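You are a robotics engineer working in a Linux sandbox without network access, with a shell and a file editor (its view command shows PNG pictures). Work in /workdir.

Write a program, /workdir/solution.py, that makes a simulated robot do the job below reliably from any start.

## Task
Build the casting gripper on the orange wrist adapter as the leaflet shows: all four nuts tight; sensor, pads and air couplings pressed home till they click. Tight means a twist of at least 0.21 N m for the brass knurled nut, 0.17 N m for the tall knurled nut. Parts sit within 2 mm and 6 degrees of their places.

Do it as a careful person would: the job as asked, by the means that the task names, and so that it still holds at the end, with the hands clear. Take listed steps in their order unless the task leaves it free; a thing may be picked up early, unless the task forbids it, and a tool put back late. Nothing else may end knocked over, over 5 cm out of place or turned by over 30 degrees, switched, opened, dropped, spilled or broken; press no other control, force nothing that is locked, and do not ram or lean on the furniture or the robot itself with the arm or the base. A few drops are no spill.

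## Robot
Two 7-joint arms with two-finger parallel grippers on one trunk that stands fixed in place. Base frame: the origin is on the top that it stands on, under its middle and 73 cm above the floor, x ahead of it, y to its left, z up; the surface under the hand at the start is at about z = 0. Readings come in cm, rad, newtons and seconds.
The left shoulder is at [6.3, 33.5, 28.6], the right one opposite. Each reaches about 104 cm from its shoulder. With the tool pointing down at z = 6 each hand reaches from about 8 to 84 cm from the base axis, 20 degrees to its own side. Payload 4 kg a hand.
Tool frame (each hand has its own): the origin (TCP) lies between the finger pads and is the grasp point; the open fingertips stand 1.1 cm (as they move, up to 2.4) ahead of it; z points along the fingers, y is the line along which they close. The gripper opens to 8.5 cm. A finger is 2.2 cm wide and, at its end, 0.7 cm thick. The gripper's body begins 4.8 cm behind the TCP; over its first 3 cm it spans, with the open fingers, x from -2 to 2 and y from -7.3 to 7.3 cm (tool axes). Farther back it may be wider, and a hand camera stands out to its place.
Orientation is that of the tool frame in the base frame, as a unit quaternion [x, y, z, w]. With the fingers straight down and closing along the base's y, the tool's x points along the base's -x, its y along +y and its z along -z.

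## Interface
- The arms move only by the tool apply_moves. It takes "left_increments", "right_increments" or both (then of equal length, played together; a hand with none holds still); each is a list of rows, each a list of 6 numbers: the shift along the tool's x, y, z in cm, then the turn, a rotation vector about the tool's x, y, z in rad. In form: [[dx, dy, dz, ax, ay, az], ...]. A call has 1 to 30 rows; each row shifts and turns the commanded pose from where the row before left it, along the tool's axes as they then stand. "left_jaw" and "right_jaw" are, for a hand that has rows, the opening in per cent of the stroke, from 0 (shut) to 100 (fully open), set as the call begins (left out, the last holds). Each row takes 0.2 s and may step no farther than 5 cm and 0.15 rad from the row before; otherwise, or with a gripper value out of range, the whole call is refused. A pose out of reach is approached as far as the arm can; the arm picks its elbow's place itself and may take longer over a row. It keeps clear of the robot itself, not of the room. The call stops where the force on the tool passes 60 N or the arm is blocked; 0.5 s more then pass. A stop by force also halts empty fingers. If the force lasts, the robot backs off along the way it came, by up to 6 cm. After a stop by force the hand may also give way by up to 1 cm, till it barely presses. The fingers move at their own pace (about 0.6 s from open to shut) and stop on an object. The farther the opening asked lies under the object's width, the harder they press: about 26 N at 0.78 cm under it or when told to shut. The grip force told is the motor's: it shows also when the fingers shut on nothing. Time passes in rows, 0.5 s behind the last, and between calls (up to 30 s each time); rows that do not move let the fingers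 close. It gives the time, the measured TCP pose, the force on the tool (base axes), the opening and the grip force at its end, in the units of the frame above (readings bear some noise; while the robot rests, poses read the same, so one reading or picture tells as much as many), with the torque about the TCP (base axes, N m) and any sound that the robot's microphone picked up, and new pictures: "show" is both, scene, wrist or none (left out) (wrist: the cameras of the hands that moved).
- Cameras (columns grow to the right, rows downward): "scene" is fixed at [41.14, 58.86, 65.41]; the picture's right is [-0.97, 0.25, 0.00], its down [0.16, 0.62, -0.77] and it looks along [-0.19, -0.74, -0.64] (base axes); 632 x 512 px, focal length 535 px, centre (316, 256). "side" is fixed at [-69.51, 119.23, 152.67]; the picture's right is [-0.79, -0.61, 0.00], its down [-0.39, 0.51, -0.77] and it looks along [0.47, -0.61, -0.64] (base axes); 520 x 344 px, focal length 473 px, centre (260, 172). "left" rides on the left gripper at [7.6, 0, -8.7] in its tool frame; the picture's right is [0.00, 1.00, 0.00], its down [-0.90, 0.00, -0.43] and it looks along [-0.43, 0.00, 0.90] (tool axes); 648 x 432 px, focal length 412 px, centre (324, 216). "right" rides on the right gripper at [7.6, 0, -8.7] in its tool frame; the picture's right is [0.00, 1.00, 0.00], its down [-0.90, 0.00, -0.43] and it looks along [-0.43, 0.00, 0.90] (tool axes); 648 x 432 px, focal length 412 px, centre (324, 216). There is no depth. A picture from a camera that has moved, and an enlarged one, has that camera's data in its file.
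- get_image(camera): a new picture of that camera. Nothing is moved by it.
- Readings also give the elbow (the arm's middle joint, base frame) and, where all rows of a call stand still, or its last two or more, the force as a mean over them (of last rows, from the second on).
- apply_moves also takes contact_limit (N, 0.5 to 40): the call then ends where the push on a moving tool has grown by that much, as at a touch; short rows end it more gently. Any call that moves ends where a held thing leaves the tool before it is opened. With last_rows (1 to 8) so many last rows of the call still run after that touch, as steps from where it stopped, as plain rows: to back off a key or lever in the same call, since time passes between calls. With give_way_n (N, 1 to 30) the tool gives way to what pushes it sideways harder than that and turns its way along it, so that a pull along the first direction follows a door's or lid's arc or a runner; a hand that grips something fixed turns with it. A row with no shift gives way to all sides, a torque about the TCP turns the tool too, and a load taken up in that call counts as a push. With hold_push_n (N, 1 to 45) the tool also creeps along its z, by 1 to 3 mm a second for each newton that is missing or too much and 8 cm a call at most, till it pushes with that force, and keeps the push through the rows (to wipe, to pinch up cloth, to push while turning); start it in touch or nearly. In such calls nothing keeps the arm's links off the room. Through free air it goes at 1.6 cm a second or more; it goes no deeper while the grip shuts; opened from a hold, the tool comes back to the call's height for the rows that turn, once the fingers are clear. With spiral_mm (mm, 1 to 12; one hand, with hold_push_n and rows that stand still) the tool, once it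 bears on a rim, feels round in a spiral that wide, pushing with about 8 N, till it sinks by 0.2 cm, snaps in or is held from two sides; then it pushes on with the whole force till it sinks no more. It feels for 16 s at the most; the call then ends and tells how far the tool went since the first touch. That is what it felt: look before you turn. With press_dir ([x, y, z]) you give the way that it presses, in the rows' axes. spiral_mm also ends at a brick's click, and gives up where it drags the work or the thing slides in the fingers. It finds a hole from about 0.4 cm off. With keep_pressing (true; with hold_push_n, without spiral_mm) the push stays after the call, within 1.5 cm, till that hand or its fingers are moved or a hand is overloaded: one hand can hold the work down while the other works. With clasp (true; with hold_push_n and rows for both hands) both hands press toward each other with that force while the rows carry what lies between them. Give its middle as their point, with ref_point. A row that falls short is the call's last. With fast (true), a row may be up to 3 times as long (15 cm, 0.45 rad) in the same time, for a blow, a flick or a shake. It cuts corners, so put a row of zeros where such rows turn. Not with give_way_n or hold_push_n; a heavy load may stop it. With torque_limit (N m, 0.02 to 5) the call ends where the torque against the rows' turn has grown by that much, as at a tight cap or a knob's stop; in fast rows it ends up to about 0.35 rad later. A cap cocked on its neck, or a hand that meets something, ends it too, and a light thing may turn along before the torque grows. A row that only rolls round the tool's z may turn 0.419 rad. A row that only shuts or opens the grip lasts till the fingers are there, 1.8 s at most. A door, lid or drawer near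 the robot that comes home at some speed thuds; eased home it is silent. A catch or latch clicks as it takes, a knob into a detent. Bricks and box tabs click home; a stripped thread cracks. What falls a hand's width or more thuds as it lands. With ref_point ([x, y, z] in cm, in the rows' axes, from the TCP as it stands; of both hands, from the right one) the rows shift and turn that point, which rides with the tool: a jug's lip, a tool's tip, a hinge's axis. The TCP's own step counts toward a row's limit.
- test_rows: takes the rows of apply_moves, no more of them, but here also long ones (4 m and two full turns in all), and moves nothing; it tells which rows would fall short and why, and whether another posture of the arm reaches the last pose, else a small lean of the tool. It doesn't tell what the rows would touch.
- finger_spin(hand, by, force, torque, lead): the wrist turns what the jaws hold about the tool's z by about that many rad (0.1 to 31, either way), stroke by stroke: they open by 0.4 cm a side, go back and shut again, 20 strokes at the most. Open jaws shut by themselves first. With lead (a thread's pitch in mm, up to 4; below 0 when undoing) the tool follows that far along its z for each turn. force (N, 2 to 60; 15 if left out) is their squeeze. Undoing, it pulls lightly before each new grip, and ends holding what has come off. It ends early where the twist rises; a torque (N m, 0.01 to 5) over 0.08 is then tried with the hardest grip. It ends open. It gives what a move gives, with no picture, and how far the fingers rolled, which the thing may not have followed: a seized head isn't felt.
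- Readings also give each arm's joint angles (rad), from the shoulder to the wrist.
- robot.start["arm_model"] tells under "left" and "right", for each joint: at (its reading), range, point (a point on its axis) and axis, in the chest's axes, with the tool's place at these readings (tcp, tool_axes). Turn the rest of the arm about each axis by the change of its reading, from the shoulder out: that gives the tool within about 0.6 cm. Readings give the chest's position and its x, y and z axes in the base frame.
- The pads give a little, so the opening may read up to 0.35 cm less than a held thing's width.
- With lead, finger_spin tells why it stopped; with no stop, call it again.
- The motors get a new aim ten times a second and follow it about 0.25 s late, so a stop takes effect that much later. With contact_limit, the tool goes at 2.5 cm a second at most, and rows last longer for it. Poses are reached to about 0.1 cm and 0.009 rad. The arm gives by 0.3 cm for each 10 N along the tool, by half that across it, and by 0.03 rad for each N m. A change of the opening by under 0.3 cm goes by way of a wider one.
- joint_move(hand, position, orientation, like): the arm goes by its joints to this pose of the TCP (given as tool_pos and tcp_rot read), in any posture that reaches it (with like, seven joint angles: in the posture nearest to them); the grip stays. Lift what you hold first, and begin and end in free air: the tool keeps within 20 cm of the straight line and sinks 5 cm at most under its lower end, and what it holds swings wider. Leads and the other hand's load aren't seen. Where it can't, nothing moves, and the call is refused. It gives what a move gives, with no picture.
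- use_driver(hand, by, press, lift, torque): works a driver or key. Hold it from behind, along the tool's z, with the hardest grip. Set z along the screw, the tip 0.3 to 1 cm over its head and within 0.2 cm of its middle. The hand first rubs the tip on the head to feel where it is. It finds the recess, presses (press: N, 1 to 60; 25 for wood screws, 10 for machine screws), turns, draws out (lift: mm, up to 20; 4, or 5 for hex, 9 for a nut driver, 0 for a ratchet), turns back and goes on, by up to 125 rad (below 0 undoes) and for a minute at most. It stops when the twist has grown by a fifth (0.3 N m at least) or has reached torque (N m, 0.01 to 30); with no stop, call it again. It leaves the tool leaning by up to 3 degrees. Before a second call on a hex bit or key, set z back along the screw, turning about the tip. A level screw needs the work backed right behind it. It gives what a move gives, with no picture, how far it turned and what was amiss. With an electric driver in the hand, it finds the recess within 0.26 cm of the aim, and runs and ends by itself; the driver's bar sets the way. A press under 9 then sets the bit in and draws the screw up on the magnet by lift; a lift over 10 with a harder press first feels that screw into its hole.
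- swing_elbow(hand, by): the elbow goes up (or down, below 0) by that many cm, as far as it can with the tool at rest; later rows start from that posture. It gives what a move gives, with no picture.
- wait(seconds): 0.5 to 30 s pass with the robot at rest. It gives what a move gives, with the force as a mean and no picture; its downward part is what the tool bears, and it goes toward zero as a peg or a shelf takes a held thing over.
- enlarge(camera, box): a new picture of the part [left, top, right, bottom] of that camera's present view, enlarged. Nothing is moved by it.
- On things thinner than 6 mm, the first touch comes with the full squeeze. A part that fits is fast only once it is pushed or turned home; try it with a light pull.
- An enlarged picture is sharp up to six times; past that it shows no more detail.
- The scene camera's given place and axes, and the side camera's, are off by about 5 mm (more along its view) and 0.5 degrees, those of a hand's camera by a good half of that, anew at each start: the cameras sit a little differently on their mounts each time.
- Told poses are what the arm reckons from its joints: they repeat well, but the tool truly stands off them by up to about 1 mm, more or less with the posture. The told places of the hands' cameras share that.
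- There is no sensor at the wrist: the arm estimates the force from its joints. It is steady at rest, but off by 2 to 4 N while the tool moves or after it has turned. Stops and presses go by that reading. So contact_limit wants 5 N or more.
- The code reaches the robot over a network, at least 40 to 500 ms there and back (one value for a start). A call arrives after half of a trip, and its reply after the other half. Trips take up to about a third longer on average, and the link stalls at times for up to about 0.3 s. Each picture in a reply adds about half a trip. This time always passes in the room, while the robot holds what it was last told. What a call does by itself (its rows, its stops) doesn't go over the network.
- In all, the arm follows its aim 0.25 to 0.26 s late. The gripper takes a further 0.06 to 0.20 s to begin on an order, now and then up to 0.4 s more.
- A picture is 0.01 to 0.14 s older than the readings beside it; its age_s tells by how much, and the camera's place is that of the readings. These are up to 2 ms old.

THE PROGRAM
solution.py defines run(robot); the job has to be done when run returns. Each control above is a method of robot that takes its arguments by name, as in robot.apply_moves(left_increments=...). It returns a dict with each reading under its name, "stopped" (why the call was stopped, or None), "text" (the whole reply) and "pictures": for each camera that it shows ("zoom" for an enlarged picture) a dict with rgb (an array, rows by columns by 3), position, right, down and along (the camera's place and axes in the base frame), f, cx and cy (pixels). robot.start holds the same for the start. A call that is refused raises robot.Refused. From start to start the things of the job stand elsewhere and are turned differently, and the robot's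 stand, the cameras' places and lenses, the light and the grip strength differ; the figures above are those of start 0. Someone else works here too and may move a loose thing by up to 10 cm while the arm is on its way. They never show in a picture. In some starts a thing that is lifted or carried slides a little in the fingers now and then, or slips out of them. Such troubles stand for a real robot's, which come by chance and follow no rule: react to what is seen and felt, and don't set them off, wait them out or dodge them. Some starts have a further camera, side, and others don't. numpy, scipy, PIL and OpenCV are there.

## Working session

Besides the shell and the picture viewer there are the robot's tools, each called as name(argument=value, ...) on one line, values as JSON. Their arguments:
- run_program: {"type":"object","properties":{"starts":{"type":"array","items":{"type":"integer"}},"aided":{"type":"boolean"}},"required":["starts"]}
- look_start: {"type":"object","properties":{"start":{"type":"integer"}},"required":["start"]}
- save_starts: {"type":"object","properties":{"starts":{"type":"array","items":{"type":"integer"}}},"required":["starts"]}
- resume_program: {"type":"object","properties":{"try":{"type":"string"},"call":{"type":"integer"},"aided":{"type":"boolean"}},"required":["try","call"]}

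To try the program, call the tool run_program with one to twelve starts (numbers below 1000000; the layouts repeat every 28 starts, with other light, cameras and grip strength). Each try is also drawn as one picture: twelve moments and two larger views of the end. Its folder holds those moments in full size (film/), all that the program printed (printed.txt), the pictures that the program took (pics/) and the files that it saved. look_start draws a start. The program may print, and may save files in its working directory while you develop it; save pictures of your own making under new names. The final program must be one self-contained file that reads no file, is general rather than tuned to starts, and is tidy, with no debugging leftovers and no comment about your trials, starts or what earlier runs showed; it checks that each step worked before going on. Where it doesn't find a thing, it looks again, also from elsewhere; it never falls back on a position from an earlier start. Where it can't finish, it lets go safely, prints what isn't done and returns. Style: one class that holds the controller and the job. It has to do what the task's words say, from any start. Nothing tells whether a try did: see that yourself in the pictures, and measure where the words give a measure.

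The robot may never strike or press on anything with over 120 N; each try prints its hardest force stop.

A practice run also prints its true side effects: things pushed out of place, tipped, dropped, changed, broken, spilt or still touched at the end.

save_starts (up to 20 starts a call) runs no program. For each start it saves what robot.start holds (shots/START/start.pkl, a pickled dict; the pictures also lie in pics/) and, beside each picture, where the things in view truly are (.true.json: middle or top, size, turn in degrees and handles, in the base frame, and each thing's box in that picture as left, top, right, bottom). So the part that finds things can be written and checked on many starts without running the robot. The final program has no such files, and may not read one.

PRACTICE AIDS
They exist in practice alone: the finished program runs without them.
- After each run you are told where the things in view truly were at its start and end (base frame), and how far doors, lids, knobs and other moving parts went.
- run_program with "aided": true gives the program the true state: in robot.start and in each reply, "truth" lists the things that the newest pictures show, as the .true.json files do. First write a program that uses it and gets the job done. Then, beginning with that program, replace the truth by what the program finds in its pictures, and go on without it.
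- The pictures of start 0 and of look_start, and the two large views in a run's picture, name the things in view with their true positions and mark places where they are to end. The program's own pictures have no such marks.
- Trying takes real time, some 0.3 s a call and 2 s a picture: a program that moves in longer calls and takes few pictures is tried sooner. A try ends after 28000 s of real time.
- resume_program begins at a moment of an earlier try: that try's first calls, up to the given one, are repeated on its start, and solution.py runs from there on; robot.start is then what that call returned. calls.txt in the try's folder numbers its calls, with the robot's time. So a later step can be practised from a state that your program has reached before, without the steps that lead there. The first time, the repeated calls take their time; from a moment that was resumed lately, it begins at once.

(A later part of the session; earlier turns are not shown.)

run_program(starts=[60,61,62,63,64,65,66,67,68,69,70,71], aided=true)

```text
start 60: the program ran to its end; ended at 116 s after 64 calls; force stops 0; side effects: none; picture: runs/010_start60/film.png
truly, at the start (base frame, cm): centring ring middle [20.9, 23.9, 0.6], turned 65.0 degrees; gripper body middle [17.8, 7.0, 3.2], turned -90.0 degrees; gripper finger middle [22.9, -31.8, 2.2], turned -90.0 degrees; gripper finger middle [42.7, -1.1, 1.2], turned 63.0 degrees; part sensor middle [30.5, 23.2, 1.4], turned 64.0 degrees; blue air coupling middle [6.7, 20.8, 1.7], turned -169.0 degrees; red air coupling middle [43.9, 45.7, 1.7], turned -130.0 degrees; brass knurled nut middle [7.9, 10.0, 1.0], turned -15.0 degrees; brass knurled nut middle [21.4, -12.4, 2.5], turned 60.0 degrees; tall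 knurled nut middle [12.0, -18.6, 1.9], turned -48.0 degrees; tall knurled nut middle [39.6, -7.1, 1.9], turned -64.0 degrees; nylon finger pad middle [13.6, 24.1, 1.1], turned -62.0 degrees; nylon finger pad middle [12.5, 8.6, 1.1], turned -13.0 degrees; leaflet middle [53.6, 3.0, 13.3], turned -90.0 degrees; parts board middle [28.8, -18.5, 0.8], turned -90.0 degrees; parts board middle [26.9, 35.1, 0.8], turned -91.0 degrees
truly, at the end (base frame, cm): centring ring middle [20.9, 23.9, 0.6], turned 65.0 degrees; gripper body middle [17.8, 7.0, 3.2], turned -90.0 degrees; gripper finger middle [22.9, -31.8, 2.2], turned -90.0 degrees; gripper finger middle [42.7, -1.1, 1.2], turned 63.0 degrees; part sensor middle [30.5, 23.2, 1.4], turned 64.0 degrees; blue air coupling middle [6.7, 20.8, 1.7], turned -169.0 degrees; red air coupling middle [43.9, 45.7, 1.7], turned -130.0 degrees; brass knurled nut middle [7.9, 10.0, 1.0], turned -15.0 degrees; brass knurled nut middle [21.4, -12.4, 2.5], turned 60.0 degrees; tall knurled nut middle [12.0, -18.6, 1.9], turned -48.0 degrees; tall knurled nut middle [39.6, -7.1, 1.9], turned -64.0 degrees; nylon finger pad middle [13.6, 24.1, 1.1], turned -62.0 degrees; nylon finger pad middle [12.5, 8.6, 1.1], turned -13.0 degrees; parts board middle [28.8, -18.5, 0.8], turned -90.0 degrees; parts board middle [26.9, 35.1, 0.8], turned -91.0 degrees; leaflet middle [53.6, 3.0, 13.3], turned -90.0 degrees
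29 114.9

start 61: the program ran to its end; ended at 108 s after 58 calls; force stops 0; side effects: none; picture: runs/010_start61/film.png
truly, at the start (base frame, cm): centring ring middle [16.6, -36.2, 0.6], turned -105.0 degrees; gripper body middle [12.3, -56.7, 3.2], turned 64.0 degrees; gripper finger middle [44.4, -84.4, 3.7], turned 15.0 degrees; gripper finger middle [17.0, -79.9, 2.2], turned 112.0 degrees; part sensor middle [21.5, -19.0, 1.4], turned -133.0 degrees; blue air coupling middle [27.1, -16.4, 1.7], turned 18.0 degrees; red air coupling middle [39.2, -17.3, 1.7], turned 60.0 degrees; brass knurled nut middle [39.7, -78.8, 2.5], turned -122.0 degrees; brass knurled nut middle [24.6, -85.6, 2.5], turned -83.0 degrees; tall knurled nut middle [21.1, -94.0, 1.1], turned -80.0 degrees; tall knurled nut middle [26.7, -64.2, 1.9], turned 131.0 degrees; nylon finger pad middle [42.4, -50.6, 1.9], turned 78.0 degrees; nylon finger pad middle [43.1, -42.5, 1.1], turned 161.0 degrees; leaflet middle [60.1, -44.5, 13.3], turned -86.0 degrees; parts board middle [32.5, -32.8, 0.8], turned -95.0 degrees; pump rotor middle [43.8, -6.0, 3.7], turned 90.0 degrees
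truly, at the end (base frame, cm): centring ring middle [16.6, -36.2, 0.6], turned -105.0 degrees; gripper body middle [12.3, -56.7, 3.2], turned 64.0 degrees; gripper finger middle [44.4, -84.4, 3.7], turned 15.0 degrees; gripper finger middle [17.0, -79.9, 2.2], turned 112.0 degrees; part sensor middle [21.5, -19.0, 1.4], turned -133.0 degrees; blue air coupling middle [27.1, -16.4, 1.7], turned 18.0 degrees; red air coupling middle [39.2, -17.3, 1.7], turned 60.0 degrees; brass knurled nut middle [39.7, -78.8, 2.5], turned -122.0 degrees; brass knurled nut middle [24.6, -85.6, 2.5], turned -83.0 degrees; tall knurled nut middle [21.1, -94.0, 1.1], turned -80.0 degrees; tall knurled nut middle [26.7, -64.2, 1.9], turned 131.0 degrees; nylon finger pad middle [42.4, -50.6, 1.9], turned 78.0 degrees; nylon finger pad middle [43.1, -42.5, 1.1], turned 161.0 degrees; parts board middle [34.1, -86.8, 0.8], turned -82.0 degrees; leaflet middle [63.7, 29.0, 13.3], turned -90.0 degrees; pump liner middle [43.8, 2.0, 2.4], turned 90.0 degrees
26 107.3

start 62: the program ran to its end; ended at 94 s after 60 calls; force stops 0; side effects: none; picture: runs/010_start62/film.png
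truly, at the start (base frame, cm): centring ring middle [37.3, -22.6, 0.6], turned 123.0 degrees; gripper body middle [22.5, -48.7, 3.2], turned -11.0 degrees; gripper finger middle [18.6, -64.8, 2.2], turned -131.0 degrees; gripper finger middle [22.4, -38.5, 2.2], turned 35.0 degrees; part sensor middle [21.2, -23.4, 1.4], turned 118.0 degrees; blue air coupling middle [13.5, -0.4, 1.7], turned -140.0 degrees; red air coupling middle [19.2, -28.4, 1.7], turned 174.0 degrees; brass knurled nut middle [35.8, -73.5, 1.0], turned -167.0 degrees; brass knurled nut middle [19.1, -72.9, 1.0], turned 46.0 degrees; tall knurled nut middle [30.3, -67.6, 3.4], turned 53.0 degrees; tall knurled nut middle [37.5, -66.0, 3.4], turned -156.0 degrees; nylon finger pad middle [41.9, -10.5, 2.6], turned -74.0 degrees; nylon finger pad middle [24.7, 5.2, 1.1], turned -144.0 degrees; parts board middle [33.8, -63.5, 0.8], turned -90.0 degrees; knurled pump nut middle [37.3, 12.5, 2.8], turned 90.0 degrees; pump rotor middle [43.8, 14.0, 3.7], turned 90.0 degrees
truly, at the end (base frame, cm): centring ring middle [37.3, -22.6, 0.6], turned 123.0 degrees; gripper body middle [22.5, -48.7, 3.2], turned -11.0 degrees; gripper finger middle [18.6, -64.8, 2.2], turned -131.0 degrees; gripper finger middle [22.4, -38.5, 2.2], turned 35.0 degrees; part sensor middle [21.2, -23.4, 1.4], turned 118.0 degrees; blue air coupling middle [13.5, -0.4, 1.7], turned -140.0 degrees; red air coupling middle [19.2, -28.4, 1.7], turned 174.0 degrees; brass knurled nut middle [35.8, -73.5, 1.0], turned -167.0 degrees; brass knurled nut middle [19.1, -72.9, 1.0], turned 46.0 degrees; tall knurled nut middle [30.3, -67.6, 3.4], turned 53.0 degrees; tall knurled nut middle [37.5, -66.0, 3.4], turned -156.0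 degrees; nylon finger pad middle [41.9, -10.5, 2.6], turned -74.0 degrees; nylon finger pad middle [24.7, 5.2, 1.1], turned -144.0 degrees; parts board middle [33.8, -63.5, 0.8], turned -90.0 degrees; pump flange middle [35.1, 21.0, 2.4], turned -90.0 degrees; pump liner middle [43.8, 22.0, 2.4], turned 90.0 degrees
27 93.3

start 63: the program ran to its end; ended at 88 s after 62 calls; force stops 0; side effects: none; picture: runs/010_start63/film.png
truly, at the start (base frame, cm): centring ring middle [47.3, -11.2, 0.6], turned 125.0 degrees; gripper body middle [16.5, -50.9, 3.2], turned 163.0 degrees; gripper finger middle [39.6, -57.2, 3.1], turned 63.0 degrees; gripper finger middle [48.2, -73.8, 2.0], turned 165.0 degrees; part sensor middle [9.6, -7.7, 1.4], turned -99.0 degrees; blue air coupling middle [42.3, -24.7, 1.7], turned -56.0 degrees; red air coupling middle [39.1, 1.4, 1.7], turned 1.0 degrees; brass knurled nut middle [19.8, -33.6, 1.0], turned -131.0 degrees; brass knurled nut middle [14.6, -63.9, 1.0], turned -83.0 degrees; tall knurled nut middle [44.4, -47.8, 1.9], turned 66.0 degrees; tall knurled nut middle [19.3, -70.5, 1.9], turned 93.0 degrees; nylon finger pad middle [29.6, 0.6, 1.1], turned 153.0 degrees; nylon finger pad middle [44.6, -41.1, 1.1], turned -178.0 degrees; leaflet middle [59.4, -36.3, 13.3], turned -94.0 degrees; knurled pump nut middle [37.3, 12.5, 2.8], turned 90.0 degrees; pump rotor middle [43.8, 14.0, 3.7], turned 90.0 degrees
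truly, at the end (base frame, cm): centring ring middle [47.3, -11.2, 0.6], turned 125.0 degrees; gripper body middle [16.5, -50.9, 3.2], turned 163.0 degrees; gripper finger middle [39.6, -57.2, 3.1], turned 63.0 degrees; gripper finger middle [48.2, -73.8, 2.0], turned 165.0 degrees; part sensor middle [9.6, -7.7, 1.4], turned -99.0 degrees; blue air coupling middle [42.3, -24.7, 1.7], turned -56.0 degrees; red air coupling middle [39.1, 1.4, 1.7], turned 1.0 degrees; brass knurled nut middle [19.8, -33.6, 1.0], turned -131.0 degrees; brass knurled nut middle [14.6, -63.9, 1.0], turned -83.0 degrees; tall knurled nut middle [44.4, -47.8, 1.9], turned 66.0 degrees; tall knurled nut middle [19.3, -70.5, 1.9], turned 93.0 degrees; nylon finger pad middle [29.6, 0.6, 1.1], turned 153.0 degrees; nylon finger pad middle [44.6, -41.1, 1.1], turned -178.0 degrees; parts board middle [34.1, -66.6, 0.8], turned -92.0 degrees; pump flange middle [35.2, 21.0, 2.4], turned -90.0 degrees; pump liner middle [43.8, 22.0, 2.4], turned 90.0 degrees
28 87.4

start 64: the program ran to its end; ended at 111 s after 65 calls; force stops 0; side effects: none; picture: runs/010_start64/film.png
truly, at the start (base frame, cm): centring ring middle [34.7, 2.3, 2.1], turned 10.0 degrees; gripper body middle [13.0, -16.2, 3.2], turned 148.0 degrees; gripper finger middle [41.1, -29.8, 2.2], turned 133.0 degrees; gripper finger middle [30.0, -33.1, 3.0], turned -59.0 degrees; part sensor middle [30.0, 19.5, 1.4], turned 65.0 degrees; blue air coupling middle [17.8, 14.6, 0.9], turned -93.0 degrees; red air coupling middle [42.6, -3.4, 1.7], turned 116.0 degrees; brass knurled nut middle [34.5, -58.6, 1.3], turned 88.0 degrees; brass knurled nut middle [18.8, -40.3, 1.0], turned -120.0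 degrees; tall knurled nut middle [48.7, -46.7, 1.9], turned 168.0 degrees; tall knurled nut middle [24.0, -36.8, 3.4], turned -4.0 degrees; nylon finger pad middle [40.9, 20.5, 1.1], turned 8.0 degrees; nylon finger pad middle [46.2, -18.8, 1.1], turned 173.0 degrees; leaflet middle [59.9, -21.8, 13.3], turned -90.0 degrees; parts board middle [33.8, -43.5, 0.8], turned -90.0 degrees; parts board middle [33.8, 7.5, 0.8], turned -90.0 degrees
truly, at the end (base frame, cm): gripper body middle [13.0, -16.2, 3.2], turned 148.0 degrees; gripper finger middle [41.1, -29.8, 2.2], turned 133.0 degrees; gripper finger middle [30.0, -33.1, 3.0], turned -59.0 degrees; part sensor middle [30.0, 19.5, 1.4], turned 65.0 degrees; blue air coupling middle [17.8, 14.6, 0.9], turned -93.0 degrees; red air coupling middle [42.6, -3.4, 1.7], turned 116.0 degrees; brass knurled nut middle [34.5, -58.6, 1.3], turned 88.0 degrees; brass knurled nut middle [18.8, -40.3, 1.0], turned -120.0 degrees; tall knurled nut middle [48.7, -46.7, 1.9], turned 168.0 degrees; tall knurled nut middle [24.0, -36.8, 3.4], turned -4.0 degrees; nylon finger pad middle [40.9, 20.5, 1.1], turned 8.0 degrees; nylon finger pad middle [46.2, -18.8, 1.1], turned 173.0 degrees; knurled pump nut middle [37.3, 32.5, 2.8], turned 90.0 degrees; pump rotor middle [43.8, 34.0, 3.7], turned 90.0 degrees; parts board middle [33.8, 7.5, 0.8], turned -90.0 degrees; knurled pump nut middle [31.3, 32.5, 2.8], turned 90.0 degrees
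30 110.0

start 65: the program ran to its end; ended at 126 s after 70 calls; force stops 0; side effects: none; picture: runs/010_start65/film.png
truly, at the start (base frame, cm): centring ring middle [20.7, 43.5, 2.1], turned 70.0 degrees; gripper body middle [17.8, 17.0, 3.2], turned -90.0 degrees; gripper finger middle [10.5, -13.0, 2.2], turned -174.0 degrees; gripper finger middle [26.2, 5.8, 2.6], turned 56.0 degrees; part sensor middle [20.5, 58.3, 1.4], turned 84.0 degrees; blue air coupling middle [18.9, 50.8, 1.7], turned 126.0 degrees; red air coupling middle [8.9, 18.3, 1.7], turned -15.0 degrees; brass knurled nut middle [26.0, -19.5, 1.0], turned 30.0 degrees; brass knurled nut middle [9.0, 3.0, 1.0], turned -33.0 degrees; tall knurled nut middle [34.0, -7.7, 3.4], turned -32.0 degrees; tall knurled nut middle [35.8, -18.1, 1.9], turned -152.0 degrees; nylon finger pad middle [12.5, 41.3, 1.1], turned 26.0 degrees; nylon finger pad middle [24.8, 55.3, 1.1], turned -25.0 degrees; pump rotor middle [38.8, 69.0, 3.7], turned 90.0 degrees; knurled pump nut middle [32.3, 67.5, 2.8], turned 90.0 degrees; leaflet middle [53.3, 21.3, 13.3], turned -90.0 degrees
truly, at the end (base frame, cm): centring ring middle [20.7, 43.5, 2.1], turned 70.0 degrees; gripper body middle [17.8, 17.0, 3.2], turned -90.0 degrees; gripper finger middle [10.5, -13.0, 2.2], turned -174.0 degrees; gripper finger middle [26.2, 5.8, 2.6], turned 56.0 degrees; part sensor middle [20.5, 58.3, 1.4], turned 84.0 degrees; blue air coupling middle [18.9, 50.8, 1.7], turned 126.0 degrees; red air coupling middle [8.9, 18.3, 1.7], turned -15.0 degrees; brass knurled nut middle [26.0, -19.5, 1.0], turned 30.0 degrees; brass knurled nut middle [9.0, 3.0, 1.0], turned -33.0 degrees; tall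 knurled nut middle [34.0, -7.7, 3.4], turned -32.0 degrees; tall knurled nut middle [35.8, -18.1, 1.9], turned -152.0 degrees; nylon finger pad middle [12.5, 41.3, 1.1], turned 26.0 degrees; nylon finger pad middle [24.8, 55.3, 1.1], turned -25.0 degrees; parts board middle [27.6, -7.6, 0.8], turned -92.0 degrees; parts board middle [28.3, 40.0, 0.8], turned -88.0 degrees
28 125.6

start 66: the program ran to its end; ended at 95 s after 63 calls; force stops 0; side effects: none; picture: runs/010_start66/film.png
truly, at the start (base frame, cm): centring ring middle [14.4, 27.0, 0.6], turned -20.0 degrees; gripper body middle [17.9, -4.2, 3.2], turned -96.0 degrees; gripper finger middle [9.3, -14.0, 2.2], turned -26.0 degrees; gripper finger middle [26.1, -12.3, 2.9], turned 90.0 degrees; part sensor middle [42.7, 20.3, 1.4], turned 30.0 degrees; blue air coupling middle [46.0, 29.6, 1.7], turned 92.0 degrees; red air coupling middle [8.6, -2.6, 1.7], turned -29.0 degrees; brass knurled nut middle [37.9, -4.4, 1.8], turned -140.0 degrees; brass knurled nut middle [36.0, -16.4, 1.0], turned 154.0 degrees; tall knurled nut middle [27.6, -23.8, 3.4], turned -22.0 degrees; tall knurled nut middle [24.4, -40.1, 1.9], turned -172.0 degrees; nylon finger pad middle [28.5, 16.9, 2.6], turned 111.0 degrees; nylon finger pad middle [30.9, 22.4, 2.6], turned -138.0 degrees; leaflet middle [56.7, 4.3, 13.3], turned -92.0 degrees; parts board middle [28.8, 22.5, 0.8], turned -90.0 degrees; parts board middle [27.5, -29.2, 0.8], turned -90.0 degrees
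truly, at the end (base frame, cm): centring ring middle [14.4, 27.0, 0.6], turned -20.0 degrees; gripper body middle [17.9, -4.2, 3.2], turned -96.0 degrees; gripper finger middle [9.3, -14.0, 2.2], turned -26.0 degrees; gripper finger middle [26.1, -12.3, 2.9], turned 90.0 degrees; part sensor middle [42.7, 20.3, 1.4], turned 30.0 degrees; blue air coupling middle [46.0, 29.6, 1.7], turned 92.0 degrees; red air coupling middle [8.6, -2.6, 1.7], turned -29.0 degrees; brass knurled nut middle [37.9, -4.4, 1.8], turned -140.0 degrees; brass knurled nut middle [36.0, -16.4, 1.0], turned 154.0 degrees; tall knurled nut middle [27.6, -23.8, 3.4], turned -22.0 degrees; tall knurled nut middle [24.4, -40.1, 1.9], turned -172.0 degrees; nylon finger pad middle [28.5, 16.9, 2.6], turned 111.0 degrees; nylon finger pad middle [30.9, 22.4, 2.6], turned -138.0 degrees; parts board middle [27.5, -29.2, 0.8], turned -90.0 degrees; parts board middle [28.8, 22.5, 0.8], turned -90.0 degrees; knurled pump nut middle [32.3, 47.5, 2.8], turned 90.0 degrees
28 94.9

start 67: the program ran to its end; ended at 112 s after 61 calls; force stops 0; side effects: none; picture: runs/010_start67/film.png
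truly, at the start (base frame, cm): centring ring middle [42.8, 32.2, 0.6], turned -3.0 degrees; gripper body middle [17.0, 2.3, 3.2], turned 84.0 degrees; gripper finger middle [33.9, -27.7, 3.7], turned -32.0 degrees; gripper finger middle [45.8, -20.5, 2.2], turned -149.0 degrees; part sensor middle [21.4, 44.8, 1.4], turned 107.0 degrees; blue air coupling middle [25.1, 23.0, 1.7], turned 155.0 degrees; red air coupling middle [6.7, 9.9, 1.7], turned 117.0 degrees; brass knurled nut middle [30.9, -20.9, 2.5], turned -62.0 degrees; brass knurled nut middle [36.0, -7.6, 1.0], turned -66.0 degrees; tall knurled nut middle [9.5, -17.9, 1.9], turned -114.0 degrees; tall knurled nut middle [24.2, -17.0, 3.4], turned 73.0 degrees; nylon finger pad middle [27.0, 36.7, 2.6], turned -152.0 degrees; nylon finger pad middle [22.2, 37.4, 2.6], turned 176.0 degrees; leaflet middle [56.6, 7.4, 13.3], turned -90.0 degrees; parts board middle [27.9, -20.7, 0.8], turned -94.0 degrees; pump rotor middle [38.8, 59.0, 3.7], turned 90.0 degrees
truly, at the end (base frame, cm): centring ring middle [42.8, 32.2, 0.6], turned -3.0 degrees; gripper body middle [17.0, 2.3, 3.2], turned 84.0 degrees; gripper finger middle [33.9, -27.7, 3.7], turned -32.0 degrees; gripper finger middle [45.8, -20.5, 2.2], turned -149.0 degrees; part sensor middle [21.4, 44.8, 1.4], turned 107.0 degrees; blue air coupling middle [25.1, 23.0, 1.7], turned 155.0 degrees; red air coupling middle [6.7, 9.9, 1.7], turned 117.0 degrees; brass knurled nut middle [30.9, -20.9, 2.5], turned -62.0 degrees; brass knurled nut middle [36.0, -7.6, 1.0], turned -66.0 degrees; tall knurled nut middle [9.5, -17.9, 1.9], turned -114.0 degrees; tall knurled nut middle [24.2, -17.0, 3.4], turned 73.0 degrees; nylon finger pad middle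 [27.0, 36.7, 2.6], turned -152.0 degrees; nylon finger pad middle [22.2, 37.4, 2.6], turned 176.0 degrees; parts board middle [27.9, -20.7, 0.8], turned -94.0 degrees; parts board middle [28.8, 32.5, 0.8], turned -90.0 degrees; leaflet middle [56.6, 7.4, 13.3], turned -90.0 degrees
27 111.6

start 68: the program ran to its end; ended at 83 s after 60 calls; force stops 0; side effects: none; picture: runs/010_start68/film.png
truly, at the start (base frame, cm): centring ring middle [26.3, 10.1, 0.6], turned -93.0 degrees; gripper body middle [22.8, -28.0, 3.2], turned -90.0 degrees; gripper finger middle [30.9, -35.4, 3.0], turned 102.0 degrees; gripper finger middle [24.0, -64.8, 2.2], turned -164.0 degrees; part sensor middle [17.1, 0.1, 1.4], turned 177.0 degrees; blue air coupling middle [40.0, -14.8, 1.7], turned 170.0 degrees; red air coupling middle [13.6, 7.1, 1.7], turned -175.0 degrees; brass knurled nut middle [15.2, -54.2, 1.0], turned 1.0 degrees; brass knurled nut middle [48.4, -56.6, 1.0], turned -132.0 degrees; tall knurled nut middle [16.5, -58.4, 1.9], turned 73.0 degrees; tall knurled nut middle [36.2, -59.8, 3.4], turned 72.0 degrees; nylon finger pad middle [32.3, -7.8, 2.6], turned 73.0 degrees; nylon finger pad middle [17.7, -20.1, 1.1], turned 45.0 degrees; parts board middle [32.8, -52.7, 0.8], turned -85.0 degrees; leaflet middle [59.4, -24.8, 13.3], turned -88.0 degrees; parts board middle [34.9, -3.1, 0.8], turned -90.0 degrees
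truly, at the end (base frame, cm): centring ring middle [26.3, 10.1, 0.6], turned -93.0 degrees; gripper body middle [22.8, -28.0, 3.2], turned -90.0 degrees; gripper finger middle [30.9, -35.4, 3.0], turned 102.0 degrees; gripper finger middle [24.0, -64.8, 2.2], turned -164.0 degrees; part sensor middle [17.1, 0.1, 1.4], turned 177.0 degrees; blue air coupling middle [40.0, -14.8, 1.7], turned 170.0 degrees; red air coupling middle [13.6, 7.1, 1.7], turned -175.0 degrees; brass knurled nut middle [15.2, -54.2, 1.0], turned 1.0 degrees; brass knurled nut middle [48.4, -56.6, 1.0], turned -132.0 degrees; tall knurled nut middle [16.5, -58.4, 1.9], turned 73.0 degrees; tall knurled nut middle [36.2, -59.8, 3.4], turned 72.0 degrees; nylon finger pad middle [32.3, -7.8, 2.6], turned 73.0 degrees; nylon finger pad middle [17.7, -20.1, 1.1], turned 45.0 degrees; knurled pump nut middle [31.3, 22.5, 2.8], turned 90.0 degrees; knurled valve cap middle [23.8, 23.0, 2.8], turned 90.0 degrees; knurled pump nut middle [37.3, 22.5, 2.8], turned 90.0 degrees
27 82.9

start 69: the program ran to its end; ended at 97 s after 65 calls; force stops 0; side effects: none; picture: runs/010_start69/film.png
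truly, at the start (base frame, cm): centring ring middle [21.8, 4.2, 1.2], turned -97.0 degrees; gripper body middle [10.2, -20.3, 3.2], turned 12.0 degrees; gripper finger middle [43.2, -48.0, 3.0], turned -100.0 degrees; gripper finger middle [48.3, -59.6, 3.0], turned 146.0 degrees; part sensor middle [36.6, 9.0, 1.4], turned -92.0 degrees; blue air coupling middle [27.9, -14.8, 1.7], turned -75.0 degrees; red air coupling middle [43.6, 10.0, 1.7], turned 174.0 degrees; brass knurled nut middle [28.7, -38.8, 1.0], turned 77.0 degrees; brass knurled nut middle [14.9, -49.7, 1.0], turned -41.0 degrees; tall knurled nut middle [24.8, -30.7, 1.9], turned 127.0 degrees; tall knurled nut middle [13.4, -42.3, 1.9], turned 37.0 degrees; nylon finger pad middle [18.7, -6.3, 1.1], turned 101.0 degrees; nylon finger pad middle [16.2, -0.6, 1.1], turned -3.0 degrees; parts board middle [35.1, -3.2, 0.8], turned -94.0 degrees; leaflet middle [62.9, -30.2, 13.3], turned -90.0 degrees; parts board middle [33.6, -57.4, 0.8], turned -96.0 degrees
truly, at the end (base frame, cm): centring ring middle [21.8, 4.2, 1.2], turned -97.0 degrees; gripper body middle [10.2, -20.3, 3.2], turned 12.0 degrees; gripper finger middle [43.2, -48.0, 3.0], turned -100.0 degrees; gripper finger middle [48.3, -59.6, 3.0], turned 146.0 degrees; part sensor middle [36.6, 9.0, 1.4], turned -92.0 degrees; blue air coupling middle [27.9, -14.8, 1.7], turned -75.0 degrees; red air coupling middle [43.6, 10.0, 1.7], turned 174.0 degrees; brass knurled nut middle [28.7, -38.8, 1.0], turned 77.0 degrees; brass knurled nut middle [14.9, -49.7, 1.0], turned -41.0 degrees; tall knurled nut middle [24.8, -30.7, 1.9], turned 127.0 degrees; tall knurled nut middle [13.4, -42.3, 1.9], turned 37.0 degrees; nylon finger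 pad middle [18.7, -6.3, 1.1], turned 101.0 degrees; nylon finger pad middle [16.2, -0.6, 1.1], turned -3.0 degrees; knurled pump nut middle [37.3, 22.5, 2.8], turned 90.0 degrees; pump rotor middle [43.8, 24.0, 3.7], turned 90.0 degrees; knurled pump nut middle [31.3, 22.5, 2.8], turned 90.0 degrees
30 96.9

start 70: the program ran to its end; ended at 130 s after 67 calls; force stops 0; side effects: none; picture: runs/010_start70/film.png
truly, at the start (base frame, cm): centring ring middle [13.4, -4.7, 0.6], turned 33.0 degrees; gripper body middle [20.6, -21.9, 3.2], turned -87.0 degrees; gripper finger middle [44.4, -11.3, 1.8], turned -173.0 degrees; gripper finger middle [32.9, -45.0, 3.7], turned -48.0 degrees; part sensor middle [13.1, 17.9, 1.4], turned 58.0 degrees; blue air coupling middle [8.6, 3.0, 1.7], turned 102.0 degrees; red air coupling middle [11.0, -18.6, 1.7], turned -4.0 degrees; brass knurled nut middle [18.2, -42.1, 1.3], turned -86.0 degrees; brass knurled nut middle [37.0, -52.5, 2.5], turned 173.0 degrees; tall knurled nut middle [13.9, -28.9, 1.9], turned -18.0 degrees; tall knurled nut middle [14.3, -41.1, 1.9], turned -52.0 degrees; nylon finger pad middle [40.8, 18.1, 1.1], turned -11.0 degrees; nylon finger pad middle [47.4, 13.5, 1.1], turned -129.0 degrees; parts board middle [33.6, -46.8, 0.8], turned -81.0 degrees; leaflet middle [59.1, -15.7, 13.3], turned -90.0 degrees; parts board middle [34.7, 5.3, 0.8], turned -94.0 degrees
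truly, at the end (base frame, cm): centring ring middle [13.4, -4.7, 0.6], turned 33.0 degrees; gripper body middle [20.6, -21.9, 3.2], turned -87.0 degrees; gripper finger middle [44.4, -11.3, 1.8], turned -173.0 degrees; gripper finger middle [32.9, -45.0, 3.7], turned -48.0 degrees; part sensor middle [13.1, 17.9, 1.4], turned 58.0 degrees; blue air coupling middle [8.6, 3.0, 1.7], turned 102.0 degrees; red air coupling middle [11.0, -18.6, 1.7], turned -4.0 degrees; brass knurled nut middle [18.2, -42.1, 1.3], turned -86.0 degrees; brass knurled nut middle [37.0, -52.5, 2.5], turned 173.0 degrees; tall knurled nut middle [13.9, -28.9, 1.9], turned -18.0 degrees; tall knurled nut middle [14.3, -41.1, 1.9], turned -52.0 degrees; nylon finger pad middle [40.8, 18.1, 1.1], turned -11.0 degrees; nylon finger pad middle [47.4, 13.5, 1.1], turned -129.0 degrees; parts board middle [34.7, 5.3, 0.8], turned -94.0 degrees; knurled pump nut middle [37.3, 32.5, 2.8], turned 90.0 degrees; pump rotor middle [43.8, 34.0, 3.7], turned 90.0 degrees
30 128.9

start 71: the program ran to its end; ended at 98 s after 62 calls; force stops 0; side effects: none; picture: runs/010_start71/film.png
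truly, at the start (base frame, cm): centring ring middle [28.3, -14.5, 0.6], turned -155.0 degrees; gripper body middle [23.3, -53.5, 3.2], turned -85.0 degrees; gripper finger middle [42.3, -64.7, 2.2], turned 93.0 degrees; gripper finger middle [18.4, -70.8, 2.2], turned 151.0 degrees; part sensor middle [54.2, -28.8, 1.4], turned 110.0 degrees; blue air coupling middle [25.6, -36.4, 1.7], turned -135.0 degrees; red air coupling middle [13.9, -27.9, 1.7], turned -169.0 degrees; brass knurled nut middle [16.4, -59.5, 1.0], turned 134.0 degrees; brass knurled nut middle [45.4, -72.1, 2.5], turned 174.0 degrees; tall knurled nut middle [16.5, -88.2, 1.0], turned 20.0 degrees; tall knurled nut middle [45.6, -56.1, 1.9], turned 98.0 degrees; nylon finger pad middle [14.7, -21.2, 1.1], turned 77.0 degrees; nylon finger pad middle [30.7, -40.7, 1.1], turned -68.0 degrees; pump rotor middle [43.8, -1.0, 3.7], turned 90.0 degrees; parts board middle [33.8, -78.5, 0.8], turned -90.0 degrees; knurled pump nut middle [37.3, -2.5, 2.8], turned 90.0 degrees
truly, at the end (base frame, cm): centring ring middle [28.3, -14.5, 0.6], turned -155.0 degrees; gripper body middle [23.3, -53.5, 3.2], turned -85.0 degrees; gripper finger middle [42.3, -64.7, 2.2], turned 93.0 degrees; gripper finger middle [18.4, -70.8, 2.2], turned 151.0 degrees; part sensor middle [54.2, -28.8, 1.4], turned 110.0 degrees; blue air coupling middle [25.6, -36.4, 1.7], turned -135.0 degrees; red air coupling middle [13.9, -27.9, 1.7], turned -169.0 degrees; brass knurled nut middle [16.4, -59.5, 1.0], turned 134.0 degrees; brass knurled nut middle [45.4, -72.1, 2.5], turned 174.0 degrees; tall knurled nut middle [16.5, -88.2, 1.0], turned 20.0 degrees; tall knurled nut middle [45.6, -56.1, 1.9], turned 98.0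 degrees; nylon finger pad middle [14.7, -21.2, 1.1], turned 77.0 degrees; nylon finger pad middle [30.7, -40.7, 1.1], turned -68.0 degrees; parts board middle [33.8, -78.5, 0.8], turned -90.0 degrees; valve piston middle [23.8, 8.5, 3.6], turned 90.0 degrees; valve spring middle [23.8, 3.5, 2.9], turned 90.0 degrees
28 97.3
```

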